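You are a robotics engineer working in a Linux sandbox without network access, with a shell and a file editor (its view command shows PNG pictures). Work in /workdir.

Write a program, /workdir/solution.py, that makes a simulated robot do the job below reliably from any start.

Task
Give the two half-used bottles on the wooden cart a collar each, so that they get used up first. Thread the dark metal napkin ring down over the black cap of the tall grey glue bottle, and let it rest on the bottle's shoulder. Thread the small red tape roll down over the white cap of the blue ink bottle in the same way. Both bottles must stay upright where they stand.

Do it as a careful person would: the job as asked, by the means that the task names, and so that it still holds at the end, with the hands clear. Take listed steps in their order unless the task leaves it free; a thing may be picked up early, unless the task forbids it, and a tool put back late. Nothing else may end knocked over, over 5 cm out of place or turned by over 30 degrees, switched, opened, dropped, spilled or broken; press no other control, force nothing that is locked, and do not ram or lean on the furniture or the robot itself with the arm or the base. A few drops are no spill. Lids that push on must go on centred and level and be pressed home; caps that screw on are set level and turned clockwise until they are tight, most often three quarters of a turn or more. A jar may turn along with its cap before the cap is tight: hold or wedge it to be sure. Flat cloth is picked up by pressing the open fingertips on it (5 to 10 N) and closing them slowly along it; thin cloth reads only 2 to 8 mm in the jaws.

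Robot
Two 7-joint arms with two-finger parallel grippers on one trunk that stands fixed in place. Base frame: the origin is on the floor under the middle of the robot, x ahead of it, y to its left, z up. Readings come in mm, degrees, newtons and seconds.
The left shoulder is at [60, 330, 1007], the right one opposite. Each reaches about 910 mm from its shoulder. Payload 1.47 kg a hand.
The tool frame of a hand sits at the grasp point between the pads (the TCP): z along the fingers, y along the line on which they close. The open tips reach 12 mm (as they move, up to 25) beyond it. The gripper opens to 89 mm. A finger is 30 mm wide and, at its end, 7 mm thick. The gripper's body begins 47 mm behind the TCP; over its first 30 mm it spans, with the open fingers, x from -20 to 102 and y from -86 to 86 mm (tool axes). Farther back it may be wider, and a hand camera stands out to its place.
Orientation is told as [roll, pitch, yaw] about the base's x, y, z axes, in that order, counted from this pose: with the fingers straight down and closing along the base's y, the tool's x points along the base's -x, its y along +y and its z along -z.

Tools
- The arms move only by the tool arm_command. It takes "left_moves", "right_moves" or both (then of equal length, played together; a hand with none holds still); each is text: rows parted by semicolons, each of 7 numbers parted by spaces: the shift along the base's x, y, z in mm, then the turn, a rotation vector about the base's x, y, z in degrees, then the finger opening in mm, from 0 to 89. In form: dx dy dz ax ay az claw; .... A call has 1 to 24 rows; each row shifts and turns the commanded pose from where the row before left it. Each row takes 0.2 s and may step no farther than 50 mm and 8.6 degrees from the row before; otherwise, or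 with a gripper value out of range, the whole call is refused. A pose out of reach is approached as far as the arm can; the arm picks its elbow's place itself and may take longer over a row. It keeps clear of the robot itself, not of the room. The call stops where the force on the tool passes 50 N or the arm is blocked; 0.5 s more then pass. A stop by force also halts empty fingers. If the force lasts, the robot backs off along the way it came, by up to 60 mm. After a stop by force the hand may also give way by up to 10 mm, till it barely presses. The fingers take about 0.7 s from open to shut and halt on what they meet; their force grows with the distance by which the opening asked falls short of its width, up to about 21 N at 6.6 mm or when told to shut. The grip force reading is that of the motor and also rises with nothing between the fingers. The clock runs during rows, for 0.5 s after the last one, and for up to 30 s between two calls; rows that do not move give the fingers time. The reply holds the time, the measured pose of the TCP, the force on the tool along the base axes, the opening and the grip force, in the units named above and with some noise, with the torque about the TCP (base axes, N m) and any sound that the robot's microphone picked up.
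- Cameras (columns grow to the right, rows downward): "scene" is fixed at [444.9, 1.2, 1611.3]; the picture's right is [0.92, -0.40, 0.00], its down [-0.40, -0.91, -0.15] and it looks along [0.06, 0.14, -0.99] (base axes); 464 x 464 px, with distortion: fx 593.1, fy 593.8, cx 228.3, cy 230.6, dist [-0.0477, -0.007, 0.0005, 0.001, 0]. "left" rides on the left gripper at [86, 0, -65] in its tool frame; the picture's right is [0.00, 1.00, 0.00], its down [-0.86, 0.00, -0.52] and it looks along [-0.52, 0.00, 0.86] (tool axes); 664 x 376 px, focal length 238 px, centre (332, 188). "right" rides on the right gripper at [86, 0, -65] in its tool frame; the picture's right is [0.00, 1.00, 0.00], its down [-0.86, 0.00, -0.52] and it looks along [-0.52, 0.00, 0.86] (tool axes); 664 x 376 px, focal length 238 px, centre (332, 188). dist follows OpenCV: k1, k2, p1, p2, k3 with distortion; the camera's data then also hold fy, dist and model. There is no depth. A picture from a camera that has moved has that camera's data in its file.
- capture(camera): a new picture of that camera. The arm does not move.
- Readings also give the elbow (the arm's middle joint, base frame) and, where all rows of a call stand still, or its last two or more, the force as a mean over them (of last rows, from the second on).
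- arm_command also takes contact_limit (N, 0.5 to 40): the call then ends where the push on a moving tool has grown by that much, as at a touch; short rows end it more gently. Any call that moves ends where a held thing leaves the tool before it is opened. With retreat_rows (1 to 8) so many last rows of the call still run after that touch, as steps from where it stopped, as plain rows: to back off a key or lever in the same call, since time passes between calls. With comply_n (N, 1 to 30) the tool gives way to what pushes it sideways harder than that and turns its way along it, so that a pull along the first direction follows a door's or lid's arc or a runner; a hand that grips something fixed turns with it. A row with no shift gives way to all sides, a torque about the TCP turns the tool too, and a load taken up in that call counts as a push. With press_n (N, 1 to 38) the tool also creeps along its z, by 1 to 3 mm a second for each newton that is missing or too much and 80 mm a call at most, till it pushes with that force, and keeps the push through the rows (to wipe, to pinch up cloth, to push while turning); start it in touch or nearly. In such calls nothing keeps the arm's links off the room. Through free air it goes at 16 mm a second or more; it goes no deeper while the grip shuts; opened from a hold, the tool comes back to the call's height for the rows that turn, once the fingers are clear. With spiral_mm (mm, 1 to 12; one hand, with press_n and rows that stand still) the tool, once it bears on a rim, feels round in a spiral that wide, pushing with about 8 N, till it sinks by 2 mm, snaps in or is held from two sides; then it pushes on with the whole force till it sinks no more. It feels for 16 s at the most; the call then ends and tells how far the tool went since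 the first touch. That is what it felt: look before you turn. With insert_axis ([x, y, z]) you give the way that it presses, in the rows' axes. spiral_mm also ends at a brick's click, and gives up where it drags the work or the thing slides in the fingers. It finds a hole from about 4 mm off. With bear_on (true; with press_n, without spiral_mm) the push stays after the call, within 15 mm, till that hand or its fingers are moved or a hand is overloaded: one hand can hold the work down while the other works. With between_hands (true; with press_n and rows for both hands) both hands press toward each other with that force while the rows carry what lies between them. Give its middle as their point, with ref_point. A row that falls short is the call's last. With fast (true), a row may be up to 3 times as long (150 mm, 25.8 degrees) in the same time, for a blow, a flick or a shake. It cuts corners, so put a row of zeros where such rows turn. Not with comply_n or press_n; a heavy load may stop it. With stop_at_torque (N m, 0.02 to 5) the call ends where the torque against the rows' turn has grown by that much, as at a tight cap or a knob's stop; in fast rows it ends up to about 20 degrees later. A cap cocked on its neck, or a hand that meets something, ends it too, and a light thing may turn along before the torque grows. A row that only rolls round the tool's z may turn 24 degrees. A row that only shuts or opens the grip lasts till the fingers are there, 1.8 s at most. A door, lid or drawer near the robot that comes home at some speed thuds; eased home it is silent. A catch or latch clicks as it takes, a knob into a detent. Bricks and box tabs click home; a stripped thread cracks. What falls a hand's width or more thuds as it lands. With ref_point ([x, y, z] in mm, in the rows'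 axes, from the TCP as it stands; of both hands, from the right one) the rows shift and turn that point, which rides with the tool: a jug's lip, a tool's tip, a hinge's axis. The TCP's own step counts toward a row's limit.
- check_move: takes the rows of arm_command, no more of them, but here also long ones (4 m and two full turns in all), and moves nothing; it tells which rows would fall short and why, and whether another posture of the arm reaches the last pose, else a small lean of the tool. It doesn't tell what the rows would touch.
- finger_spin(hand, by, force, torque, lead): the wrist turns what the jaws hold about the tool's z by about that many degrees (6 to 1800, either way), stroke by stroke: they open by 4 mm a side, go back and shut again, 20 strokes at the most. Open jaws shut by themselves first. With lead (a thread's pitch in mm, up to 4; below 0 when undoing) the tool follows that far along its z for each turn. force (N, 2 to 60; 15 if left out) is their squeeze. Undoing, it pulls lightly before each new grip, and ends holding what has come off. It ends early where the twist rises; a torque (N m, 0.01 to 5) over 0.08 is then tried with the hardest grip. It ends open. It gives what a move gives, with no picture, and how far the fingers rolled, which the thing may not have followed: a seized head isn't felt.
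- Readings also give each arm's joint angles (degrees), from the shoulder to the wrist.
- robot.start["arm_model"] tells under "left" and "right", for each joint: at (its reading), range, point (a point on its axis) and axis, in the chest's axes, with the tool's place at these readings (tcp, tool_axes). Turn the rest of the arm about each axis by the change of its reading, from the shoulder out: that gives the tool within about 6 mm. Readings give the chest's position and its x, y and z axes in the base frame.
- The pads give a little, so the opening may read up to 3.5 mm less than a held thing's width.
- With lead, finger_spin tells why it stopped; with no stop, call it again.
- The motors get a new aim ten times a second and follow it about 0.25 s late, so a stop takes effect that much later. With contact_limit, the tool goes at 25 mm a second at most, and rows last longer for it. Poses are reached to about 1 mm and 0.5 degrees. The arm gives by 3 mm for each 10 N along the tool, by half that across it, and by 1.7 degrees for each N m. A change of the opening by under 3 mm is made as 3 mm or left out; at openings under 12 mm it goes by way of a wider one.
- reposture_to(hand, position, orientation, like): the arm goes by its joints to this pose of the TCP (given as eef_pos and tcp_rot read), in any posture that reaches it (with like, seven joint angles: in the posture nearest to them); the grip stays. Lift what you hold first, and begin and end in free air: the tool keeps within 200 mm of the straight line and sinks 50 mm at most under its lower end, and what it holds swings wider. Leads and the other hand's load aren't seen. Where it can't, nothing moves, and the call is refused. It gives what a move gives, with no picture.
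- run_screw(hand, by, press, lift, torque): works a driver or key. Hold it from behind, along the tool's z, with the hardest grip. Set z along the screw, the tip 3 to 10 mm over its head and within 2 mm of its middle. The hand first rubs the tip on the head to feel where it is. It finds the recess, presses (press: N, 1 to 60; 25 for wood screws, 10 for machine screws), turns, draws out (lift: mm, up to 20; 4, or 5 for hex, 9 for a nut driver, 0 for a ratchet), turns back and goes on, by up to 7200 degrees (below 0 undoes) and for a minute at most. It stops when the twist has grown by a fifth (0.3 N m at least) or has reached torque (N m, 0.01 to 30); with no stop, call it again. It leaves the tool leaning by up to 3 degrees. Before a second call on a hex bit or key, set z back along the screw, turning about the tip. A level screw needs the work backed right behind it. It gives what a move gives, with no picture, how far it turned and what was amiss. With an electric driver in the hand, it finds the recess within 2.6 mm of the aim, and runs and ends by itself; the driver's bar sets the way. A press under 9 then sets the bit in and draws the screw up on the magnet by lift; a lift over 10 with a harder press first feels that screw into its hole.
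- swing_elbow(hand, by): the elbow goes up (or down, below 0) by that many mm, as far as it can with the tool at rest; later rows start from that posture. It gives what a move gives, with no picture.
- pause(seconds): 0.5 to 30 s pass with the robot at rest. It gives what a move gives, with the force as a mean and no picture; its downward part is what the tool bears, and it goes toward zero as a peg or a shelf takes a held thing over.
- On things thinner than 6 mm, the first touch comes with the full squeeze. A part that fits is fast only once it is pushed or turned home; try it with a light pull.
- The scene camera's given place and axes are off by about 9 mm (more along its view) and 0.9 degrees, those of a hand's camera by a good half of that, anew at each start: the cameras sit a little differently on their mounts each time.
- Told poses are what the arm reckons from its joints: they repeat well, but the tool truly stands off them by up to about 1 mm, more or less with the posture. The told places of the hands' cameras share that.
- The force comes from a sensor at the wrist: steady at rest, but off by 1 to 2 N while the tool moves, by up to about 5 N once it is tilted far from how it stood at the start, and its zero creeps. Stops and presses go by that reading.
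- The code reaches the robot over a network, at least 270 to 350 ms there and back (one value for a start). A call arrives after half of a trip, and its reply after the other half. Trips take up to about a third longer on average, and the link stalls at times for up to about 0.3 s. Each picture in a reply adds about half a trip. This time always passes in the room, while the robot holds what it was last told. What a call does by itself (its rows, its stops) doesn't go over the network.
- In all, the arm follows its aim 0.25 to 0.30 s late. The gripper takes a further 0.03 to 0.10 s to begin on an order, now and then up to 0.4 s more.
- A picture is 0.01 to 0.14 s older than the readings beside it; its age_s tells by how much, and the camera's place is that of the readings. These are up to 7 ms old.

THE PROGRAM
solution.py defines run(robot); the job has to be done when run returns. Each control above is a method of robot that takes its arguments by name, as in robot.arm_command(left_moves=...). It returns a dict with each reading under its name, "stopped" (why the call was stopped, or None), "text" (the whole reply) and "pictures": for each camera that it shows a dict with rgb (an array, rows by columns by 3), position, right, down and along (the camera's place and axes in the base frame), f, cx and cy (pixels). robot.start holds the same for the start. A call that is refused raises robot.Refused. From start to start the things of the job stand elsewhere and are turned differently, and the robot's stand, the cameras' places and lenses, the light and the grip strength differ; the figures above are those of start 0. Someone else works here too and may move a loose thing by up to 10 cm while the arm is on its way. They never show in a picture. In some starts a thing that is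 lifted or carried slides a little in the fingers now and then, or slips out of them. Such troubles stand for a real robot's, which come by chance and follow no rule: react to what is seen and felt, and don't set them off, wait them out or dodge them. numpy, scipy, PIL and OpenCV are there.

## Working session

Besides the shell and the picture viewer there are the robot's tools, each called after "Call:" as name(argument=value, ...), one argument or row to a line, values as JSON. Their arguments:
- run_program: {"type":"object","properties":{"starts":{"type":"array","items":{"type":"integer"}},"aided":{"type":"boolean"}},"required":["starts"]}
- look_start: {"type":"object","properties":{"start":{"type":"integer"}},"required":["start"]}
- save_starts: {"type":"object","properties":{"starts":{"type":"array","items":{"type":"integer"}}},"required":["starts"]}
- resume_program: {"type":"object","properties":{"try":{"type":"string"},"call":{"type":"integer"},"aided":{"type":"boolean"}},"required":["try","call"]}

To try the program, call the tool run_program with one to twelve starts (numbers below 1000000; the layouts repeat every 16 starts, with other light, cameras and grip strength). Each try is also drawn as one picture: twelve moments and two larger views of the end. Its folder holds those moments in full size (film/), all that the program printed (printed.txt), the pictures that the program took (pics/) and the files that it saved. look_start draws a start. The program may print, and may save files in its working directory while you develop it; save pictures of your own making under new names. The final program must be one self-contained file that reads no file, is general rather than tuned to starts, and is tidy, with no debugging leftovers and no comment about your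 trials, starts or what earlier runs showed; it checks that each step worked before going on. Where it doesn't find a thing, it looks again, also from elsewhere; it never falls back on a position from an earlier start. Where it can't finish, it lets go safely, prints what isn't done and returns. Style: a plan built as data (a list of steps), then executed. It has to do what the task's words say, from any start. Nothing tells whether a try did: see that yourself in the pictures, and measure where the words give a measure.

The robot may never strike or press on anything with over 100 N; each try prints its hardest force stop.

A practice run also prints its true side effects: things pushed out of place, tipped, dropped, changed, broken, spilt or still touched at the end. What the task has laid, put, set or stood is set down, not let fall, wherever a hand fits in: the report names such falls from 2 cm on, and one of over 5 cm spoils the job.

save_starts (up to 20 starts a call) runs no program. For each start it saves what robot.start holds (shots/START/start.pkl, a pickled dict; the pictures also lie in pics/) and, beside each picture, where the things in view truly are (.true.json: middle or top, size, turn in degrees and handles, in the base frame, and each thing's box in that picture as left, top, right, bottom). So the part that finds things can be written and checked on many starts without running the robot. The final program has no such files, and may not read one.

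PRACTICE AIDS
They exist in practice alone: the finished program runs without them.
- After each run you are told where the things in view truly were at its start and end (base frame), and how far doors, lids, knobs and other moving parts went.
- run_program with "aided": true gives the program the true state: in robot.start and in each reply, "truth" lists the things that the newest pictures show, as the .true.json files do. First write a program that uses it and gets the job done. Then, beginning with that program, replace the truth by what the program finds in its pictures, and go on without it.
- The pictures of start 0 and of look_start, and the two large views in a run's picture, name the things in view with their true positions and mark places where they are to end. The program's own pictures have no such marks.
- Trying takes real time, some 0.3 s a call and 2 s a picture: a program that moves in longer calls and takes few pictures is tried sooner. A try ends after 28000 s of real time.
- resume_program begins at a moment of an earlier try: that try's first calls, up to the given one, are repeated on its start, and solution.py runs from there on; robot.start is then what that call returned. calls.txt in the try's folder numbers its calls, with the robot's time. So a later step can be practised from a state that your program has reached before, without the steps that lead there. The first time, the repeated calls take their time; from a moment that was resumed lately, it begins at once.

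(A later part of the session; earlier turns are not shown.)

```bash
cd /workdir && cat src/p3_find.py src/p4_arm.py
```

```text
# ---------------------------------------------------------------- finding things

# How far a guess may be off, along and about the thing's own axes.
ON_CART = (8, 8, 1, 0, 0, 0)
ON_EDGE = (8, 1, 8, 0, 15, 0)
ON_SHOULDER = (2, 2, 2, 2, 2, 0)
IN_FINGERS = (2, 0.5, 1, 0.3, 3, 0)


@dataclass(frozen=True)
class Sighting:
    """A fit of a thing in a view, with marks from 0 to 1."""
    frame: Frame
    support: float     # share of its visible outline that lies on edges of the picture
    colour: float      # how well the colours suit it
    share: float       # share of its outline that nothing covers

    @property
    def score(self):
        return self.support * self.colour * self.share ** 0.5

    @property
    def is_find(self):
        return self.support > 0.6 and self.colour > 0.45 and self.share > 0.5

    @property
    def confirms(self):
        return self.share > 0.3 and self.support > 0.6 and self.colour > (0.15 if self.support > 0.8 else 0.35)

    @property
    def refutes(self):
        return self.share > 0.6 and (self.support < 0.35 or self.support < 0.7 and self.colour < 0.25)


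def sight(view, thing, foot, others):
    """Fit a thing that stands upright near this place."""
    frame, support = view.locate(thing, Frame(np.append(foot[:2], CART_TOP)), ON_CART, others)
    return Sighting(frame, support, view.colour_match(thing, frame.at[None], others)[0],
                    view.edges(thing, frame, others)[2])


def sight_ring(view, ring, guess, slack, others):
    """Fit a ring that does not lie flat on the cart."""
    frame, support = view.locate(ring, guess, slack, others)
    rim = frame.out(spokes(np.radians(np.arange(0, 360, 20))) * (ring.radius + ring.bore) / 2 + (ring.height - 2) * UP)
    shown = view.shows(rim, others)
    colour = np.sum(view.likeness(ring.colour, rim) * shown) / (shown.sum() + 1)
    return Sighting(frame, support, colour, view.edges(ring, frame, others)[2])


def standing_on_edge(ring, place, heading):
    """The frame of a ring that stands on its edge at this place, with its axis along the heading."""
    axis = spokes(np.radians(heading))
    middle = np.append(place[:2], CART_TOP + ring.radius)
    return Frame(middle - ring.height / 2 * axis, np.column_stack([np.cross(UP, axis), UP, axis]))


def search_on_edge(view, ring, cart, others):
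    """The best sighting of a ring that stands on its edge anywhere on the cart, or None."""
    feet = cart.cells[cart.read(cart.to_boxes, cart.cells) > 0]
    feet = feet[view.shows(feet + ring.radius * UP)]
    if not len(feet):
        return None
    around = spokes(np.radians(np.arange(0, 360, 45)))
    body = np.vstack([around * 8 + 1.7 * ring.radius * UP, around * 8 + 0.3 * ring.radius * UP])
    match = (view.likeness(ring.colour, feet[:, None] + body).mean(1)
             * (1 - view.likeness(ring.colour, feet[:, None] + around * (ring.radius + 14) + ring.radius * UP).mean(1)))
    sightings = []
    for _ in range(3):
        if match.max() > 0.3:
            foot = feet[match.argmax()]
            match = match * (np.linalg.norm(feet - foot, axis=1) > 10)
            rough = max((sight_ring(view, ring, standing_on_edge(ring, foot, heading), ON_EDGE, others)
                         for heading in np.arange(0.0, 180.0, 22.5)), key=lambda s: s.support)
            sightings.append(sight_ring(view, ring, rough.frame, ON_EDGE, others))
    return max((s for s in sightings if s.is_find), key=lambda s: s.score, default=None)


def search(view, thing, cart, others):
    """The best sighting of a thing that stands upright anywhere on the cart, or None."""
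    feet = cart.places_for(thing)
    feet = feet[view.within(view.pixels(feet + thing.height / 2 * UP))]
    match = view.colour_match(thing, feet) if len(feet) else np.zeros(1)
    sightings = []
    while len(sightings) < 5 and match.max() > 0.4:
        foot = feet[match.argmax()]
        match = match * (np.linalg.norm(feet - foot, axis=1) > 7)
        rough = sight(view, thing, foot, others)
        sightings.append(sight(view, thing, rough.frame.at, others) if rough.support > 0.3 else rough)
    return max((s for s in sightings if s.is_find), key=lambda s: s.score, default=None)


def measure_hold(view, ring, hold):
    """Where the ring sits in the tool frame now, given where it sat, and the share of its outline that fits."""
    slides = [(0, 0), (4, 0), (-4, 0), (0, -4), (0, 3), (4, -4), (-4, -4), (0, -8)]
    fits = [view.locate(ring, view.tool @ hold @ Frame(np.array([ahead, 0.0, up])), IN_FINGERS, fingers=False)
            for ahead, up in slides]
    best = max(fits, key=lambda fit: fit[1])
    frame, support = best if best[1] > fits[0][1] + 0.06 else fits[0]
    return view.tool.inverse() @ frame, support


# ---------------------------------------------------------------- an arm

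OPEN = 89.0
REST_JOINTS = [25, -33, -19, 131, -10, 80, -169]


class Arm:
    """One arm with its gripper and its camera."""

    def __init__(self, robot, hand):
        self.robot, self.hand = robot, hand
        self.side = 1 if hand == "left" else -1
        self.shoulder = np.array(robot.start["chest position"]) + [60, 330 * self.side, 0]
        self.rest = Pose(np.array([380.0, 330.0 * self.side, 1050.0]), 25.0 * self.side)
        self.read(robot.start)
        self.pose, self.commanded = Pose(self.tool.at, robot.start[f"{hand}_tcp_rot"][2]), self.tool
        self.opening, self.rest_joints = OPEN, self.joints
        self.mount = self.wood = None
        self.cramped = False       # it has fallen short of a pose though nothing stopped it

    def read(self, reply):
        axes = Rotation.from_euler("xyz", reply[f"{self.hand}_tcp_rot"], degrees=True).as_matrix() @ FINGERS_DOWN
        self.tool = Frame(np.array(reply[f"{self.hand}_eef_pos"], float), axes)
        self.gap = reply[f"{self.hand}_finger_gap"]
        self.joints = np.array(reply[f"{self.hand}_joint angles"], float)
        self.stopped = reply["stopped"]

    def reset_posture(self):
        """Go to rest by the joints, into a posture far from their limits."""
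        self.read(self.robot.reposture_to(hand=self.hand, position=self.rest.at.tolist(),
                                          orientation=[0, 0, self.rest.yaw], like=REST_JOINTS))
        self.pose, self.commanded = replace(self.rest, at=self.tool.at), self.tool
        if self.from_rest() > 15:
            raise Setback(f"the {self.hand} arm did not get to its resting place")
        self.rest_joints, self.cramped = self.joints, False

    def from_rest(self):
        return np.linalg.norm(self.tool.at - self.rest.at)

    def unwound(self, yaw, place):
        """The same yaw, in the one turn that the last joint can reach above this place."""
        ahead = np.degrees(np.arctan2(*(place - self.shoulder)[1::-1]))
        return ahead + self.side * (self.side * (yaw - ahead) % 360)

    def stretch(self, pose):
        """How far the arm has to stretch for the pose: 0 within easy reach, 1 at full length."""
        to_shoulder = pose.frame.into(self.shoulder) + 247 * UP
        return max(0, (np.hypot(np.hypot(*to_shoulder[:2]) - 76, to_shoulder[2]) - 575) / 63)

    def strain(self, pose):
        """How near the pose lies to the limits of the arm's length and of its last joint, from 0 to 1."""
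        to_shoulder = pose.frame.into(self.shoulder)
        roll = self.side * np.degrees(np.arctan2(to_shoulder[1], to_shoulder[0])) % 360
        return max(self.stretch(pose), (24 - roll) / 14, (roll - 250) / 90)

    def rows(self, poses):
        rows, last = [], self.commanded
        for pose in poses:
            swing = Rotation.from_matrix(pose.frame.axes @ last.axes.T).as_rotvec(degrees=True)
            rows.append(" ".join(f"{value:.3f}" for value in (*(pose.at - last.at), *swing, self.opening)))
            last = pose.frame
        return {f"{self.hand}_moves": ";".join(rows)}

    def reaches(self, *poses):
        """Ask the robot whether the arm can go through these poses."""
        answer = self.robot.check_move(**self.rows(way_through((self.pose, *poses), 400, 75) or poses))
        return f"{self.hand} hand would fall short" not in answer

    def follow(self, poses, touch=None):
        """Go through the poses, a row each, and come to a halt. Tells whether it got to the last."""
        poses = [*poses, poses[-1]] if poses else []
        limit = {"contact_limit": touch} if touch else {}
        for done in range(0, len(poses), 24):
            part = poses[done:done + 24]
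            self.read(self.robot.arm_command(**self.rows(part), **limit))
            miss = self.tool.at - part[-1].at
            if self.stopped or np.linalg.norm(miss) > 4:
                near = min(part, key=lambda p: np.linalg.norm(p.at - self.tool.at)
                           + 100 * np.linalg.norm(p.frame.axes - self.tool.axes))
                self.pose, self.commanded = Pose(self.tool.at, near.yaw, near.lean), self.tool
                self.cramped |= not self.stopped
                return False
            self.pose = part[-1]
            twist = Rotation.from_matrix(self.tool.axes @ self.pose.frame.axes.T).as_rotvec(degrees=True)
            self.commanded = Frame(self.pose.at + 0.25 * miss, turn(0.25 * twist) @ self.pose.frame.axes)
        return True

    def move(self, *goals, step=35.0, touch=None):
        """Go straight from goal to goal."""
        if not self.follow(way_through((self.pose, *goals), step, 7.0), touch):
            raise Setback(self.stopped or f"the {self.hand} hand fell short")

    def set_fingers(self, opening):
        self.opening = opening
        rows = ";".join([f"0 0 0 0 0 0 {opening:.1f}"] * 4)
        self.read(self.robot.arm_command(**{f"{self.hand}_moves": rows}))

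    def shoot(self):
        """A picture with the tool's pose and the fingers' gap."""
        return self.robot.capture(camera=self.hand)["pictures"][self.hand], self.tool, self.gap

    def view(self):
        return View(*self.shoot(), self.mount, self.wood)

    def overview(self):
        """Views of the cart from three sides; the open fingers in them tell how the camera sits."""
        side, shots = self.side, []
        self.set_fingers(OPEN)
        for x, y, yaw, lean in ((560, 110, 0, 0), (580, -60, -15, 10), (590, -25, 75, 0)):
            self.move(Pose(np.array([x, 30 + side * y, 1005.0]), side * yaw, lean))
            shots.append(self.shoot())
        mount, support = camera_mount([shot[0] for shot in shots], self.gap)
        if support < 0.6:
            raise Setback(f"the {self.hand} camera does not show its fingers clearly")
        self.mount, self.wood = mount, wood_tint([View(*shot, mount, None) for shot in shots])
        return [View(*shot, mount, self.wood) for shot in shots]
```

```bash
cd /workdir && cat src/p5_plan.py
```

```text
# ---------------------------------------------------------------- choosing poses

TRAVEL_HEIGHT = 900.0      # the hand and a held ring pass over the bottles here
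TIP_HEIGHT = 2.2           # of the lowest corner of the pads over a gripped ring's foot
# The hand's lean, and how far the pads stay back from the ring's middle.
GRIPS = ((0, 0), (8, 0), (15, 0), (22, 0), (30, 0), (-12, 0), (0, 7), (15, 11), (22, 11), (30, 7), (-25, 7))
AMPLE_ROOM, CARRY_ROOM, FAIR_ROOM = 22.0, 14.0, 7.0
PUSH_LENGTH = 24.0         # tips a ring that stands on its edge well past its balance
TURN_PRICE = 0.04          # mm of room that a degree of turning with a ring has to gain


def approach_opening(ring):
    return 2 * ring.radius + 14


def planned_hold(ring, lean, back):
    """The ring's frame in the tool frame when a hand takes it from above, by its outside."""
    side = -1 if lean < 0 else 1
    axes = Pose(np.zeros(3), 0, lean).frame.axes
    corner = np.array([-side * (15 - 0.3 * abs(lean) + back), 0, TIP_HEIGHT])
    return Frame(corner - axes @ [side * 15, 0, fingertip(2 * ring.radius)], axes).inverse()


def pose_for(hold, foot, yaw):
    """The tool's pose that has a ring, held that way, level with its foot at this place."""
    lean = np.degrees(np.arctan2(-hold.axes[0, 2], -hold.axes[2, 2]))
    return Pose(foot - Pose(foot, yaw, lean).frame.axes @ hold.at, yaw, lean)


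def gaps_to(thing, frame, points):
    """For each of the upright columns that the thing fills: how far the points lie beside it and above it."""
    radius, height = np.hypot(*(points[:, :2] - frame.at[:2]).T), points[:, 2] - frame.at[2]
    columns = [(thing.radius, thing.profile[-2][1] - 3), thing.profile[-1]] if thing.seat else [thing.profile[-1]]
    if abs(frame.axes[2, 2]) < 0.5:
        columns = [(np.hypot(thing.radius, thing.height), thing.radius)]
    return [(radius - r, height - top) for r, top in columns]


def distance(gaps):
    return min((np.maximum(beside, above).min() for beside, above in gaps), default=np.inf)


@dataclass(frozen=True)
class Option:
    """A pose of the tool, the room that it leaves around the hand, and its merit."""
    pose: Pose
    room: float
    merit: float


@dataclass(frozen=True)
class Transfer:
    """An arm and a hold with the options for taking a ring, and the least room on the best one's way."""
    arm: Arm
    hold: Frame
    takes: list
    room: float

    @property
    def merit(self):
        return self.takes[0].merit


@dataclass(frozen=True)
class Push:
    """An arm with the options at which its push begins and ends."""
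    arm: Arm
    start: Option
    end: Option
    merit: float


def best_first(choices):
    return sorted(choices, key=lambda choice: -choice.merit)


def turning_from(yaw, options):
    """The options as they rank for a hand that comes with a ring at this yaw."""
    return best_first(replace(option, merit=option.merit - TURN_PRICE * abs(option.pose.yaw - yaw))
                      for option in options)


class Scene:
    """What is known of the cart and of where the things stand."""

    def __init__(self, cart):
        self.cart, self.places = cart, {}
        self.failures = []     # (arm, pose) where the arm fell short or met something
        self.fallen = set()    # rings that have slipped from the fingers, and so may stand on edge

    def others(self, *things):
        return [(thing, frame) for thing, frame in self.places.items() if thing not in things]

    def seat(self, bottle):
        return self.places[bottle].at + bottle.seat * UP

    def is_collar(self, ring):
        return ring in self.places and self.places[ring].at[2] > CART_TOP + 40

    def is_on_edge(self, ring):
        return ring in self.places and abs(self.places[ring].axes[2, 2]) < 0.5

    def revisit(self, view, thing, others):
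        """A sighting of a thing where it was last seen, or None if that is not known."""
        known = self.places.get(thing)
        if self.is_collar(thing):
            return sight_ring(view, thing, Frame(known.at), ON_SHOULDER, others)
        if self.is_on_edge(thing):
            return sight_ring(view, thing, known, ON_EDGE, others)
        return known and sight(view, thing, known.at, others)

    def track(self, view, thing, in_hand):
        """Bring a thing's place up to date from a view. Tells whether the view shows it."""
        others = self.others(thing) + in_hand
        there = self.revisit(view, thing, others)
        found = there if there and there.confirms else None
        if not found and BOTTLE_FOR.get(thing) in self.places:
            collar = sight_ring(view, thing, Frame(self.seat(BOTTLE_FOR[thing])), ON_SHOULDER, others)
            found = collar if collar.confirms and collar.share > 0.5 else None
        searched = not found
        if searched:
            found = search(view, thing, self.cart, others)
        if thing in self.fallen and not (found and found.support > 0.9):
            rivals = found, search(view, thing, self.cart, others), search_on_edge(view, thing, self.cart, others)
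            found = max(filter(None, rivals), key=lambda sighting: sighting.support, default=None)
        if searched and found and there and not there.refutes and found.score < 0.5:
            found = None
        if found and found.share > 0.5:
            self.places[thing] = found.frame
        elif not found and there and there.refutes:
            del self.places[thing]
        return bool(found)

    def gaps(self, points, ignore=()):
        return [gaps for other in self.others(*ignore) for gaps in gaps_to(*other, points)]

    def room(self, pose, opening, ignore=()):
        """How far the hand stays from everything. The boxes would bear a light touch, so they count as farther."""
        points = pose.frame.out(hand_points(opening))
        to_cart = distance(self.cart.gaps(points))
        return min(max(to_cart, 0.5 * (to_cart + 4)), distance(self.gaps(points, ignore)))

    def rate(self, arm, pose, opening, ignore):
        """The pose as an option; None if it is out of reach, leaves no room or keeps failing."""
        strain = max(arm.strain(pose), arm.strain(pose.at_least(TRAVEL_HEIGHT + 20)))
        failures = sum(other is arm and failed.is_like(pose) for other, failed in self.failures)
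        room = self.room(pose, opening, ignore) if strain < 1 and failures < 3 else -np.inf
        if room <= 0:
            return None
        effort = 4 * strain ** 2 + 0.14 * abs(pose.lean) + 0.012 * abs(pose.yaw)
        return Option(pose, room, min(room, AMPLE_ROOM) - effort - 12 * failures)

    def options(self, arm, ring, hold, foot, ignore=()):
        """The ways to have the ring's foot at this place."""
        poses = [pose_for(hold, foot, arm.unwound(yaw, foot)) for yaw in range(0, 360, 10)]
        return list(filter(None, (self.rate(arm, pose, approach_opening(ring), (ring, *ignore)) for pose in poses)))

    def transfers(self, arms, ring, source, target, ignore=()):
        """The ways to take the ring at source and bring it level to target, best first."""
        transfers = []
        for arm, (lean, back) in product(arms, GRIPS):
            hold = planned_hold(ring, lean, back)
            takes = self.options(arm, ring, hold, source)
            puts = takes and self.options(arm, ring, hold, target, ignore)
            if not puts:
                continue
            for k, take in enumerate(takes):
                put = turning_from(take.pose.yaw, puts)[0]
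                merit = min(take.merit, put.merit) + 0.3 * max(take.merit, put.merit) - 1.5 * back
                takes[k] = replace(take, merit=merit)
            takes = best_first(takes)
            put = turning_from(takes[0].pose.yaw, puts)[0]
            transfers.append(Transfer(arm, hold, takes, min(takes[0].room - back, put.room)))
        return best_first(transfers)

    def pushes(self, arms, ring):
        """The ways to tip a ring off its edge by pushing its top along its axis with shut fingers, best first."""
        if not self.is_on_edge(ring):
            return []
        frame, pushes = self.places[ring], []
        middle = frame.out(ring.height / 2 * UP)
        for direction in (frame.axes[:, 2], -frame.axes[:, 2]):
            landing = middle + (ring.height / 2 + ring.radius) * direction
            space = self.space_at(ring, landing[None])[0] - ring.radius
            heading = np.degrees(np.arctan2(direction[1], direction[0]))
            for arm, lean, quarter in product(arms, (0, 15, 30), (0, 90, 180, 270)):
                pose = Pose(np.zeros(3), arm.unwound(heading + quarter, middle), lean)
                tips = pose.frame.out(grid([-15.5, 15.5], [-7.5, 7.5], [fingertip(0)]))
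                tips = tips[tips[:, 2] < tips[:, 2].min() + 5]
                lead = tips.mean(0) + direction * np.max((tips - tips.mean(0)) @ direction)
                contact = pose.shifted(middle + (ring.radius - 7) * UP - ring.height / 2 * direction - lead)
                start, end = (self.rate(arm, contact.shifted(k * direction), 0, (ring,)) for k in (-7, PUSH_LENGTH))
                if start and end and space > -5:
                    pushes.append(Push(arm, start, end, min(start.merit, end.merit) + 0.3 * min(space, 50)))
        return best_first(pushes)

    def space_at(self, ring, spots):
        """How far each spot lies from the boxes, the bags, the other things and the cart's edge."""
        cart = self.cart
        to_edge = spots[:, 0] - cart.back.min() + cart.DEPTH
        return np.minimum.reduce([cart.read(cart.to_boxes, spots), cart.read(cart.to_bags, spots), to_edge]
                                 + [np.linalg.norm((spots - frame.at)[:, :2], axis=1) - thing.radius
                                    for thing, frame in self.others(ring)])

    def free_spots(self, ring, count):
        """Places on the bare wood, well apart, with the most room for a ring and a hand."""
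        cells = self.cart.cells[np.abs(self.cart.cells[:, 1]) < 130]
        space = self.space_at(ring, cells)
        merit = np.minimum(space, 75) - 0.15 * np.abs(cells[:, 1]) - 0.03 * cells[:, 0]
        free, spots = space > ring.radius + 15, []
        while len(spots) < count and free.any():
            spots.append(cells[free][merit[free].argmax()])
            free &= np.linalg.norm(cells - spots[-1], axis=1) > 35
        return spots

    def room_along(self, arm, poses):
        return min(distance(self.cart.gaps(pose.frame.out(hand_points(arm.opening)))) for pose in poses)

    def route(self, arm, goal):
        """Poses that lead to the goal at travel height.

        Where the hand needs room or reach to turn, it rises or draws back, if it can no farther than the cart goes.
        """
        high = arm.pose.at_least(TRAVEL_HEIGHT), goal.at_least(TRAVEL_HEIGHT)
        front = self.cart.back.min() - self.cart.DEPTH + 70
        room, stretch = min(self.room_along(arm, high) - 3, 20), max(0.9, *map(arm.stretch, high)) + 0.1
        detours = grid(np.arange(max(pose.at[0] for pose in high), 360, -20), [0, 30, 60])
        for limit, rise in sorted(detours, key=lambda d: d[1] - 0.2 * d[0] + 5 * max(front - d[0], 0)):
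            way = [high[0], *(pose.shifted([min(limit - pose.at[0], 0), 0, rise]) for pose in high), high[1]]
            poses = way_through(way, 20, 10)
            if max(map(arm.stretch, poses)) <= stretch and self.room_along(arm, poses) >= room:
                return [*way, goal]
        raise Setback(f"no free way for the {arm.hand} hand was found")

    def low_route(self, arm, ring, hold, goal):
        """The route, no higher than the hand and its ring need to clear everything: a slip then does least harm."""
        route = self.route(arm, goal)
        line = [route[0], *way_through(route[:-1], 16, 6)]
        shape, floors = np.vstack([hand_points(arm.opening), hold.out(ring.corners)]), []
        for pose in line:
            points = pose.frame.out(shape)
            gaps = self.gaps(points) + self.cart.gaps(points)[1:]
            spare = min([points[:, 2].min() - CART_TOP] + [above[beside < CARRY_ROOM].min(initial=np.inf)
                                                           for beside, above in gaps])
            floors.append(pose.at[2] - max(spare - CARRY_ROOM, 0))
        floors = ndimage.maximum_filter1d(floors, 3)
        heights = np.minimum(np.maximum.accumulate(np.maximum(floors, arm.pose.at[2])),
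                             np.maximum.accumulate(np.maximum(floors, goal.at[2])[::-1])[::-1])
        low = [pose.shifted((height - pose.at[2]) * UP) for pose, height in zip(line, heights)]
        room = min(self.room_along(arm, [arm.pose, goal]) - 3, CARRY_ROOM)
        return [*low, goal] if self.room_along(arm, low) >= room else route
```

```bash
cd /workdir && cat src/p6_job.py
```

```text
# ---------------------------------------------------------------- the steps

TOUCH, LIGHT_TOUCH = 5.0, 2.5      # N
# Where to aim in turn, toward the camera and across, while the ring keeps catching on the cap.
NUDGES = ((0, 0), (1.6, 0), (-1.6, 0), (0, 1.4), (0, -1.4), (3.2, 0), (-3.2, 0))


def first(choices, setback):
    if not choices:
        raise setback
    return choices[0]


class Job:
    """The state of the work and the steps that carry it on. A step that fails raises Setback."""

    def __init__(self, robot):
        self.both = {hand: Arm(robot, hand) for hand in ("left", "right")}
        self.arms = []                     # those whose camera has looked over the cart
        self.arm = self.both["left"]       # the arm at work; the other one rests
        self.overviews = []
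        self.scene = None
        self.ring = self.hold = None       # the ring in the hand, and its frame in the tool frame
        self.option = None                 # how the hand is to stand at the bottle
        self.lost = set()                  # things that a look from all sides did not show

    # -- moving and looking

    def travel(self, goal):
        self.arm.move(*(self.scene.route(self.arm, goal) if self.scene else [goal]), step=22 if self.ring else 40)

    def carry(self, goal):
        self.arm.move(*self.scene.low_route(self.arm, self.ring, self.hold, goal), step=22)

    def lower(self, goal, step):
        """Bring the hand down near things, stopping at a touch."""
        try:
            self.arm.move(goal, step=step, touch=TOUCH)
        except Setback:
            self.scene.failures.append((self.arm, goal))
            raise

    def rest(self):
        """Take the hand clear of the cart, if need be without turning it, and put the arm in its usual posture."""
        arm = self.arm
        with suppress(Setback):
            if arm.from_rest() > 20:
                self.travel(arm.rest)
        with suppress(Setback):
            if arm.from_rest() > 20:
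                arm.move(arm.pose.at_least(TRAVEL_HEIGHT), replace(arm.pose, at=arm.rest.at))
        if arm.from_rest() > 150:
            raise Setback(f"the {arm.hand} hand did not get clear of the cart")
        if arm.cramped or np.abs(arm.joints - arm.rest_joints).max() > 30:
            arm.reset_posture()

    def use(self, arm):
        if arm is not self.arm:
            self.rest()
            self.arm = arm

    def take_in(self, view):
        """Bring the hold and the places up to date. Gives the things that the view shows."""
        in_hand = []
        if self.ring:
            hold, support = measure_hold(view, self.ring, self.hold)
            if support > 0.4:
                self.hold = hold
            in_hand = [(self.ring, view.tool @ self.hold)]
        return [thing for thing in THINGS if thing is not self.ring and self.scene.track(view, thing, in_hand)]

    def look(self):
        if self.ring and not self.grips(self.ring):
            raise Setback(f"the {self.ring.name} is no longer in the fingers")
        return self.take_in(self.arm.view())

    def lookouts(self):
        """Poses from which the arm at work sees the cart from different sides."""
        arm, cart = self.arm, self.scene.cart
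        for y, yaw in ((60, 10), (-90, 0), (0, 80), (170, 20), (-130, 60), (100, 130), (0, 180), (60, 270)):
            at = np.array([np.interp(arm.side * y, cart.YS, cart.back) - 140, arm.side * y, 940])
            pose = Pose(at, arm.unwound(arm.side * yaw, at))
            if self.scene.room(pose, arm.opening) > 10 and arm.strain(pose) < 1 and self.reaches(pose):
                yield pose

    def look_around(self, satisfied):
        """Look from here, then from place after place, with the other hand too, till satisfied(things seen)."""
        if satisfied(self.look()):
            return
        for arm in sorted(self.arms, key=lambda arm: arm is not self.arm)[:1 if self.ring else 2]:
            self.use(arm)
            for pose in self.lookouts():
                self.travel(pose)
                if satisfied(self.look()):
                    return

    def grips(self, ring):
        return -4.5 < self.arm.gap - 2 * ring.radius < 3

    def reaches(self, pose):
        """Whether there is a free way to the pose that the robot says the arm can go."""
        try:
            return self.arm.reaches(*self.scene.route(self.arm, pose.at_least(TRAVEL_HEIGHT + 10)), pose)
        except Setback:
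            return False

    def reachable(self, options):
        """The first of the options that the arm reaches."""
        for option in options[:6]:
            if self.reaches(option.pose):
                return option
            self.scene.failures.append((self.arm, option.pose))
        raise Setback(f"the {self.arm.hand} hand has no pose with enough room there")

    def renewed(self, option, ring, hold, foot, ignore=()):
        """The option's pose for the places as they are now; it has to be nearly as it was."""
        pose = pose_for(hold, foot, option.pose.yaw)
        room = self.scene.room(pose, approach_opening(ring), (ring, *ignore))
        if np.linalg.norm(pose.at - option.pose.at) > 15 or room < min(option.room - 4, FAIR_ROOM):
            raise Setback("things no longer stand as they did")
        return pose

    def require(self, *things):
        for thing in things:
            if thing not in self.scene.places and thing is not self.ring:
                raise Setback(f"the {thing.name} is not in sight")

    # -- handling a ring

    def pick_up(self, ring, transfer):
        self.use(transfer.arm)
        arm, known = self.arm, list(self.scene.places)
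        option = self.reachable(transfer.takes)
        pose = option.pose
        arm.set_fingers(approach_opening(ring))
        self.travel(pose.at_least(TRAVEL_HEIGHT))
        for height in (35, 0, None):
            self.look()
            self.require(*known)
            pose = self.renewed(option, ring, transfer.hold, self.scene.places[ring].at)
            if height is not None:
                self.lower(pose.shifted(height * UP), 12 if height else 4)
        foot = self.scene.places[ring].at
        if np.linalg.norm((pose.at - arm.tool.at)[:2]) > 4:
            raise Setback(f"the {ring.name} does not lie between the fingers")
        arm.set_fingers(2 * ring.radius - 8)
        if not self.grips(ring):
            raise Setback(f"the fingers closed to {arm.gap:.0f} mm, which is not the {ring.name}'s width")
        del self.scene.places[ring]
        self.scene.fallen.discard(ring)
        self.ring, self.hold = ring, Frame(arm.tool.into(foot) * [1, 0, 1], transfer.hold.axes)
        self.look()
        arm.move(arm.pose.shifted(CARRY_ROOM * UP), step=7)

    def foot(self):
        """Where the held ring's foot is."""
        return self.arm.tool.out(self.hold.at)

    def creep(self, pose, *stretches):
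        """Go down from pose by (distance, step) stretches. Tells whether something was touched."""
        way = [pose]
        for distance, step in stretches:
            way += way[-1].way_to(way[-1].shifted(-distance * UP), step, 7)
        touched = not self.arm.follow(way, LIGHT_TOUCH)
        if not self.grips(self.ring):
            raise Setback(f"the {self.ring.name} is no longer in the fingers")
        return touched

    def release(self):
        ring, self.ring = self.ring, None
        self.scene.places[ring] = Frame(self.foot())
        self.arm.set_fingers(approach_opening(ring))
        self.arm.move(self.arm.pose.shifted(45 * UP), step=8, touch=TOUCH)

    def ways_to_put(self, foot, *ignore):
        """The options for having the held ring's foot at this place, best first."""
        return turning_from(self.arm.pose.yaw, self.scene.options(self.arm, self.ring, self.hold, foot, ignore))

    def set_down(self, spot=None):
        """Put the held ring on the cart, at the given spot or at a free one."""
        ring = self.ring
        self.look()
        spots = [spot] if spot is not None else self.scene.free_spots(ring, 8)
        options = [option for spot in spots for option in self.ways_to_put(spot)[:2]]
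        option = self.reachable(best_first(options))
        spot = option.pose.frame.out(self.hold.at)
        self.carry(option.pose.shifted(25 * UP))
        self.look()
        if distance(self.scene.gaps(spot[None])) < ring.radius + 5:
            raise Setback("the spot for the ring is taken")
        pose = self.renewed(option, ring, self.hold, spot).shifted(6 * UP)
        self.lower(pose, 8)
        if not self.creep(pose, (14, 1.5)):
            raise Setback(f"the {ring.name} did not touch the cart")
        self.release()
        self.look()

    def transfers_to_bottle(self, ring, source):
        bottle = BOTTLE_FOR[ring]
        return self.scene.transfers(self.arms, ring, source, self.scene.seat(bottle), (bottle,))

    def over_cap(self, bottle, height, nudge=(0, 0)):
        """The pose that has the held ring centred at this height over the cap."""
        pose = self.renewed(self.option, self.ring, self.hold, self.scene.seat(bottle), (bottle,))
        sideways = turn(pose.yaw * UP) @ [-nudge[0], nudge[1], 0]
        return pose.shifted(sideways + (bottle.height - bottle.seat + height) * UP)

    def look_at(self, bottle):
        known = list(self.scene.places)
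        seen = self.look()
        self.require(*known)
        return bottle in seen

    # -- the steps of the plan

    def get_ready(self):
        for arm in self.both.values():
            arm.reset_posture()

    def survey(self, hand):
        """Find the things, then map the cart from what they leave uncovered."""
        self.use(self.both[hand])
        views = self.arm.overview()
        self.scene = self.scene or Scene(Cart(views))
        self.arms = [arm for arm in self.both.values() if arm.mount]
        for view in views:
            self.take_in(view)
        for view, (thing, frame) in product(views, self.scene.others()):
            view.cover(frame.out(thing.corners))
        self.overviews += views
        self.scene.cart = Cart(self.overviews)

    def find_things(self, ring, bottle):
        def missing():
            wanted = set(THINGS) - self.lost | {ring, bottle}
            return wanted - set(self.scene.places) - {self.ring}

        if not self.scene:
            raise Impasse("the cart has not been made out")
        self.use(self.arm if self.arm in self.arms else self.arms[0])
        if missing():
            self.look_around(lambda seen: not missing())
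        self.lost |= missing()
        for thing in missing() & {ring, bottle}:
            raise (Setback if self.ring else Impasse)(f"the {thing.name} is not seen from any side")

    def collared(self, ring, bottle):
        places = self.scene.places
        return ring in places and bottle in places and np.linalg.norm(places[ring].at - self.scene.seat(bottle)) < 8

    def lay_flat(self, ring, bottle):
        """Tip the ring over if it stands on its edge."""
        scene = self.scene
        if not scene.is_on_edge(ring):
            return
        self.empty_hand()
        push = first(scene.pushes(self.arms, ring), Impasse(f"no hand can tip the {ring.name} off its edge"))
        self.use(push.arm)
        self.reachable([push.start])
        self.arm.set_fingers(0)
        self.travel(push.start.pose.at_least(TRAVEL_HEIGHT))
        for height in (45, 0):
            self.look()
            alike = [other for other in scene.pushes([self.arm], ring) if other.start.pose.is_like(push.start.pose)]
            push = first(alike, Setback("things no longer stand as they did"))
            self.lower(push.start.pose.shifted(height * UP), 10)
        self.lower(push.end.pose, 4)
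        del scene.places[ring]
        self.travel(self.arm.pose.at_least(TRAVEL_HEIGHT))
        self.find_things(ring, bottle)
        if scene.is_on_edge(ring):
            raise Setback(f"the {ring.name} still stands on its edge")

    def bring_within_reach(self, ring, bottle):
        """Where no hand can both take the ring and thread it with fair room, first move it to a better spot."""
        scene = self.scene
        if self.ring:
            if self.ring is ring and self.ways_to_put(scene.seat(bottle), bottle):
                return
            self.set_down()
            self.require(ring, bottle)
        source = scene.places[ring].at
        room = max((direct.room for direct in self.transfers_to_bottle(ring, source)[:1]), default=-np.inf)
        if room >= FAIR_ROOM:
            return
        relays = [(there.merit + onward.merit, there, spot) for spot in scene.free_spots(ring, 8)
                  for there in scene.transfers(self.arms, ring, source, spot)[:1]
                  for onward in self.transfers_to_bottle(ring, spot)[:1]
                  if min(there.room, onward.room) > room + 3]
        if relays:
            _, there, spot = max(relays, key=lambda relay: relay[0])
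            self.pick_up(ring, there)
            self.set_down(spot)

    def take_ring(self, ring, bottle):
        if not self.ring:
            self.require(ring, bottle)
            transfers = self.transfers_to_bottle(ring, self.scene.places[ring].at)
            self.pick_up(ring, first(transfers, Impasse(f"no hand can take the {ring.name} to the {bottle.name}")))

    def carry_to_bottle(self, ring, bottle):
        self.look()
        self.require(bottle)
        self.option = self.reachable(self.ways_to_put(self.scene.seat(bottle), bottle))
        self.carry(self.over_cap(bottle, 24))
        if not self.look_at(bottle):
            del self.scene.places[bottle]
            raise Setback(f"the {bottle.name} is not seen under the ring")

    def thread_ring(self, ring, bottle):
        for nudge in NUDGES:
            for _ in range(3):
                self.lower(self.over_cap(bottle, 9, nudge), 6)
                self.look_at(bottle)
                if np.linalg.norm((self.over_cap(bottle, 9, nudge).at - self.arm.tool.at)[:2]) < 1.5:
                    break
            depth = bottle.height - bottle.seat
            touched = self.creep(self.over_cap(bottle, 4, nudge), (9, 1.5), (depth - 9, 3), (10, 1.5))
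            above_seat = self.foot()[2] - self.scene.seat(bottle)[2]
            if touched and above_seat < 6:
                return
            if not touched:
                self.look()
                raise Setback(f"the {ring.name} met no shoulder")
            self.arm.move(self.arm.pose.shifted((depth + 5 - above_seat) * UP), step=4)
        raise Setback(f"the {ring.name} keeps catching on the cap")

    def let_go(self, ring, bottle):
        self.release()

    def check_collars(self, ring, bottle):
        """See this collar on its bottle, and any earlier one too."""
        unseen = {ring, bottle}.union(*(pair for pair in BOTTLE_FOR.items() if self.collared(*pair)))

        def all_seen(seen):
            unseen.difference_update(seen)
            return not unseen

        self.look_around(all_seen)
        if not self.collared(ring, bottle):
            raise Setback(f"the {ring.name} is not seen on the {bottle.name}")

    def empty_hand(self):
        if self.ring:
            self.set_down()

    # -- between the steps

    def recover(self):
        """After a setback: make sure of what the hand holds, and lift it clear."""
        arm = self.arm
        if self.ring:
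            arm.set_fingers(arm.opening)
            if not self.grips(self.ring):
                print(f"the {self.ring.name} has slipped out of the fingers")
                self.scene.fallen.add(self.ring)
                self.ring = None
        elif arm.gap > arm.opening + 2:
            arm.set_fingers(min(arm.gap + 14, OPEN))
        with suppress(Setback):
            arm.move(arm.pose.at_least(TRAVEL_HEIGHT), step=15)
        if arm.cramped and not self.ring:
            self.rest()


# ---------------------------------------------------------------- the plan

@dataclass(frozen=True)
class Stage:
    """Steps that reach one aim. One that returns True ends the stage; after a setback they begin again."""
    aim: str
    steps: tuple
    things: tuple = ()
    attempts: int = 3


COLLAR_STEPS = (Job.find_things, Job.collared, Job.lay_flat, Job.bring_within_reach, Job.take_ring,
                Job.carry_to_bottle, Job.thread_ring, Job.let_go, Job.check_collars)
COLLARS = [Stage(f"thread the {ring.name} onto the {bottle.name}", COLLAR_STEPS, (ring, bottle), 8)
           for ring, bottle in BOTTLE_FOR.items()]
PLAN = [Stage("bring the arms to rest", (Job.get_ready,)),
        Stage("look over the cart from the right", (Job.survey,), ("right",)),
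        Stage("look over the cart from the left", (Job.survey,), ("left",)),
        *COLLARS,
        *COLLARS,      # the second round only acts on a collar that is not on its bottle
        Stage("set down what is still held", (Job.empty_hand,)),
        Stage("take the hands clear", (Job.rest,))]


def carry_out(stage, job):
    """Tells whether the stage reached its aim."""
    for _ in range(stage.attempts):
        try:
            for step in stage.steps:
                if step(job, *stage.things):
                    break
            return True
        except Exception as trouble:
            print(f"{stage.aim}: {type(trouble).__name__}: {trouble}")
            with suppress(Exception):
                job.recover()
            if isinstance(trouble, Impasse):
                break
    return False


def run(robot):
    job = Job(robot)
    reached = {stage.aim: carry_out(stage, job) for stage in PLAN}
    for aim in reached:
        if not reached[aim]:
            print(f"NOT DONE: {aim}")
```

```bash
cd /workdir && cat src/dev_tail.py lib.py tplan2.py tfeas2.py res.py ed.py; ls runs/014_start1118 runs/014_start1119; cat runs/014_start1118/printed.txt; cat runs/014_start1119/printed.txt
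```

```text
# ======== development wrapper (not part of the final program)
import pickle as _pk, time as _tm, traceback as _tb
_LOG = []; _F = open("trace.txt", "w")
np.set_printoptions(suppress=True, precision=2, linewidth=220)
def _p(*a): print(*a, file=_F); _F.flush()
class _Rec:
    def __init__(s, r): s._r = r; s.start = r.start; s.Refused = r.Refused; s.n = 0; _LOG.append(("start", {}, {k: v for k, v in r.start.items() if k != "pictures"}))
    def __getattr__(s, name):
        def f(**k):
            s.n += 1
            r = getattr(s._r, name)(**k); _LOG.append((name, k, r))
            if name in ("arm_command", "reposture_to"):
                h = k.get("hand") or ("left" if "left_moves" in k else "right")
                _p(" #%d" % s.n, h[0], r["time_s"], r[h + "_eef_pos"], r[h + "_tcp_rot"], "gap", r[h + "_finger_gap"], "F", r[h + "_ft_force"], "M", r[h + "_moment"], r["stopped"] or "", r.get("sound", ""))
            if name == "check_move" and "fall short" in r["text"]: _p(" #%d" % s.n, r["text"][:300])
            return r
        return f
def _wrap(cls, name, after=None):
    old = getattr(cls, name)
    def new(self, *a, **k):
        if after is None: _p(name, *[getattr(x, "name", "") for x in a])
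        r = old(self, *a, **k)
        if after: after(self, r, *a)
        return r
    new.__name__ = name; setattr(cls, name, new); return new
def _seen(j, r, v):
    _p("  look", sum(l[0] == "capture" for l in _LOG), *["%s%s%s" % (t.name[:4], ("" if t in r else "?") + ("|" if j.scene.is_on_edge(t) else ""), j.scene.places[t].at if t in j.scene.places else "-") for t in THINGS if t is not j.ring],
       *(["hold", j.hold.at, "lean %.1f" % pose_for(j.hold, np.zeros(3), 0).lean, "sup %.2f" % _S[0], "foot", j.foot()] if j.ring else []))
_S = [0]; _mh = measure_hold
def measure_hold(*a):
    r = _mh(*a); _S[0] = r[1]; return r
_wrap(Job, "take_in", _seen)
_VIEWS = []; _ti = Job.take_in
def _take_in(j, v):
    fr = lambda f: (f.at, f.axes)
    d = dict(rgb=v.image.astype(np.uint8), f=v.focal, c=v.centre + .5, tool=fr(v.tool), mount=fr(j.arm.mount), wood=v.wood, gap=j.arm.gap, hand=j.arm.hand,
             before={t.name: fr(f) for t, f in j.scene.places.items()}, ring=j.ring and j.ring.name, hold=j.ring and fr(j.hold), n=sum(l[0] == "capture" for l in _LOG), cart={k: getattr(j.scene.cart, k) for k in ("back", "to_boxes", "to_bags")})
    _VIEWS.append(d); r = _ti(j, v)
    d.update(after={t.name: fr(f) for t, f in j.scene.places.items()}, seen=[t.name for t in r], fallen=[t.name for t in j.scene.fallen], truth=_LOG[-1][2].get("truth"), hold2=j.ring and fr(j.hold)); return r
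Job.take_in = _take_in
_wrap(Job, "reachable", lambda j, o, *_: _p("  option", j.arm.hand, "yaw %.0f lean %.0f room %.0f strain %.1f" % (o.pose.yaw, o.pose.lean, o.room, j.arm.strain(o.pose))))
_wrap(Job, "creep", lambda j, t, *_: _p("  creep touched", t, "foot", j.foot()))
for _n in ("pick_up", "set_down", "recover", "look_around", "release"): _wrap(Job, _n)
_wrap(Arm, "reset_posture")
_rec = Job.recover
def _recover(j):
    import sys
    e = sys.exc_info()[1]; _p("SAY", type(e).__name__, str(e)[:110])
    if not isinstance(e, Setback): _p(_tb.format_exc())
    try: _rec(j)
    except Exception: _p(_tb.format_exc()); raise
Job.recover = _recover
_run = run
def run(robot):
    t = _tm.process_time()
    try: _run(_Rec(robot))
    except Exception: _p(_tb.format_exc()); print(_tb.format_exc()[-900:])
    finally:
        _p("cpu %.0f" % (_tm.process_time() - t)); _pk.dump(_VIEWS, open("views.pkl", "wb"))
import sys,pickle,glob,time,os
exec(''.join(open('/workdir/src/'+f).read() for f in('p1_base.py','p2_see.py','p3_find.py','p4_arm.py','p5_plan.py')))
np.set_printoptions(suppress=True,linewidth=200,precision=2)
BY={t.name:t for t in THINGS}
def views(run): return pickle.load(open(run+'/views.pkl','rb'))
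def mkview(d): return View(dict(rgb=d['rgb'],f=d['f'],cx=d['c'][0],cy=d['c'][1]),Frame(*d['tool']),d['gap'],Frame(*d['mount']),d['wood'])
def mkcart(d):
    c=Cart.__new__(Cart); c.cells=grid(c.XS,c.YS,[730.]); c.__dict__.update(d['cart']); return c
def mkscene(d,key='before'):
    s=Scene(mkcart(d)); s.places={BY[k]:Frame(*f) for k,f in d[key].items()}; return s
def inhand(d,v): return [(BY[d['ring']],v.tool@Frame(*d['hold2']))] if d['ring'] else []
def draw(v,items,centre,half=70,sc=3,gamma=.6):
    u=v.pixels(centre); u=np.round(u)
    im=cv2.getRectSubPix(v.image,(2*half+1,2*half+1),tuple(map(float,u))); im=(255*(im/255)**gamma).astype(np.uint8)
    im=cv2.resize(im,None,fx=sc,fy=sc,interpolation=cv2.INTER_CUBIC)
    for t,f,oth,fing in items:
        p=v.edges(t,f,oth,fing)[0]
        for q in (v.pixels(f.out(p))-u+half+.5)*sc-.5: cv2.circle(im,tuple(np.round(q*16).astype(int)),10,(0,255,0),-1,cv2.LINE_AA,4)
    return im
def sheet(ims,cols,out='m.png'):
    ims=list(ims)
    while len(ims)%cols: ims.append(ims[0]*0)
    cv2.imwrite(out,np.vstack([np.hstack(ims[i:i+cols]) for i in range(0,len(ims),cols)])[...,::-1])
from tplan import *
def mk(s):
    T,dx,dy=layout(s); r=R(); r.start=pickle.load(open(f'shots/{s}/start.pkl','rb'))
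    arms=[Arm(r,'left'),Arm(r,'right')]; sc=Scene(fake_cart(dx,dy))
    for n,t in TH.items(): sc.places[t]=Frame(np.r_[T[n]['centre'][:2],730.])
    return arms,sc
if __name__=='__main__':
  for s in range(16):
    arms,sc=mk(s); print(s,end=': ')
    for ring,b in((NAPKIN_RING,GLUE_BOTTLE),(TAPE_ROLL,INK_BOTTLE)):
        t=time.time(); seat=sc.seat(b); tr=sc.transfers(arms,ring,sc.places[ring].at,seat,(b,))
        if tr:
            x=tr[0]; tk=x.takes[0]; pt=turning_from(tk.pose.yaw,sc.options(x.arm,ring,x.hold,seat,(b,)))[0]
            x.arm.pose=tk.pose; x.arm.opening=30; w=sc.route(x.arm,pt.pose)
            print('%s l%.0f take %.0f (%.0f,%.1f) put %.0f (%.0f,%.1f) back %.0f rise %.0f edge %.0f'%(x.arm.hand[0],tk.pose.lean,tk.pose.yaw,tk.room,x.arm.strain(tk.pose),pt.pose.yaw,pt.room,x.arm.strain(pt.pose.at_least(910)),max(w[0].at[0]-w[1].at[0],w[3].at[0]-w[2].at[0]),w[1].at[2]-w[0].at[2],min(w[1].at[0],w[2].at[0])-sc.cart.back.min()+220),end=' | ')
        else: print('NONE',end=' | ')
        sc.places[ring]=sc.places[b].shifted(b.seat*UP)
    print()
from tplan2 import *
def cases(n=40,gap=8):
    rng=np.random.default_rng(1)
    for s in range(16):
        arms,sc=mk(s); T,dx,dy=layout(s); ring=NAPKIN_RING; p0=sc.places.pop(ring).at; k=0
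        while k<n:
            p=p0+rng.uniform(45,100)*spokes(np.array(rng.uniform(0,6.29)))
            if sc.space_at(ring,p[None])[0]>18+gap-3 and distance(sc.gaps(p[None]))>18+gap and p[1]<250+dy and sc.cart.read(sc.cart.to_bags,p[None])[0]>18+gap: k+=1; yield s,arms,sc,p
def best(arms,sc,p,grips):
    r=-9
    for g in grips:
        for a in arms:
            r=max([r]+[o.room for o in sc.options(a,NAPKIN_RING,planned_hold(NAPKIN_RING,*g),p)])
        if r>8: break
    return r
if __name__=='__main__':
    out=[(s,p,best(arms,sc,p,GRIPS)) for s,arms,sc,p in cases()]
    r=np.array([o[2] for o in out]); print('infeasible',np.mean(r<=0),'<3',np.mean(r<3),'<7',np.mean(r<7))
    print('; '.join('%d %s %.0f'%(s,p[:2].round().astype(int),x) for s,p,x in out if x<2))
    pickle.dump([o for o in out if o[2]<4],open('/tmp/hard.pkl','wb'))
import sys,glob,re,subprocess
# one line per run: setbacks, catches, hardest forces
for run in sorted(sum([glob.glob('runs/'+p) for p in sys.argv[1:]],[])):
    L=open(run+'/trace.txt').read().split('\n'); o=[]
    for i,l in enumerate(L):
        if l.startswith('SAY'): o.append(re.sub(r'stopped in row \d+ \(\w+ hand\): |; the commanded.*','',l[4:].replace('Setback ',''))[:70])
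        elif l.startswith('  creep'): o.append('z%.1f'%float(l.strip('] ').split()[-1])+('' if 'True' in l else 'NOTOUCH'))
        elif l.startswith('  option'):
            w=l.split()
            if float(w[7])<8 or float(w[9])>.85: o.append('[%s y%s l%s r%s s%s]'%(w[1][0],w[3],w[5],w[7],w[9]))
        elif l.startswith(('set_down','Traceback')): o.append(l.strip())
        elif l.startswith(' #') and 'fall short' in l: o.append('short')
    n=sum(l.startswith('reset_p') for l in L)
    print(run[-4:],'; '.join(o),'resets',n-2,L[-2])
def sub(f,*pairs):
    s=open('/workdir/src/'+f).read()
    for a,b in pairs:
        assert s.count(a)==1,(f,a,s.count(a)); s=s.replace(a,b)
    open('/workdir/src/'+f,'w').write(s)
runs/014_start1118:
calls.txt
film
film.png
pics
printed.txt
solution.py
trace.txt
views.pkl

runs/014_start1119:
calls.txt
film
film.png
pics
printed.txt
solution.py
trace.txt
views.pkl
thread the napkin ring onto the glue bottle: Setback: stopped in row 10 (right hand): the held thing left the tool; the commanded pose is now the measured one
the napkin ring has slipped out of the fingers
thread the napkin ring onto the glue bottle: Impasse: no hand can take the napkin ring to the glue bottle
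thread the napkin ring onto the glue bottle: Impasse: no hand can take the napkin ring to the glue bottle
NOT DONE: thread the napkin ring onto the glue bottle
thread the napkin ring onto the glue bottle: Setback: things no longer stand as they did
thread the napkin ring onto the glue bottle: Impasse: no hand can take the napkin ring to the glue bottle
thread the napkin ring onto the glue bottle: Impasse: no hand can take the napkin ring to the glue bottle
NOT DONE: thread the napkin ring onto the glue bottle
```

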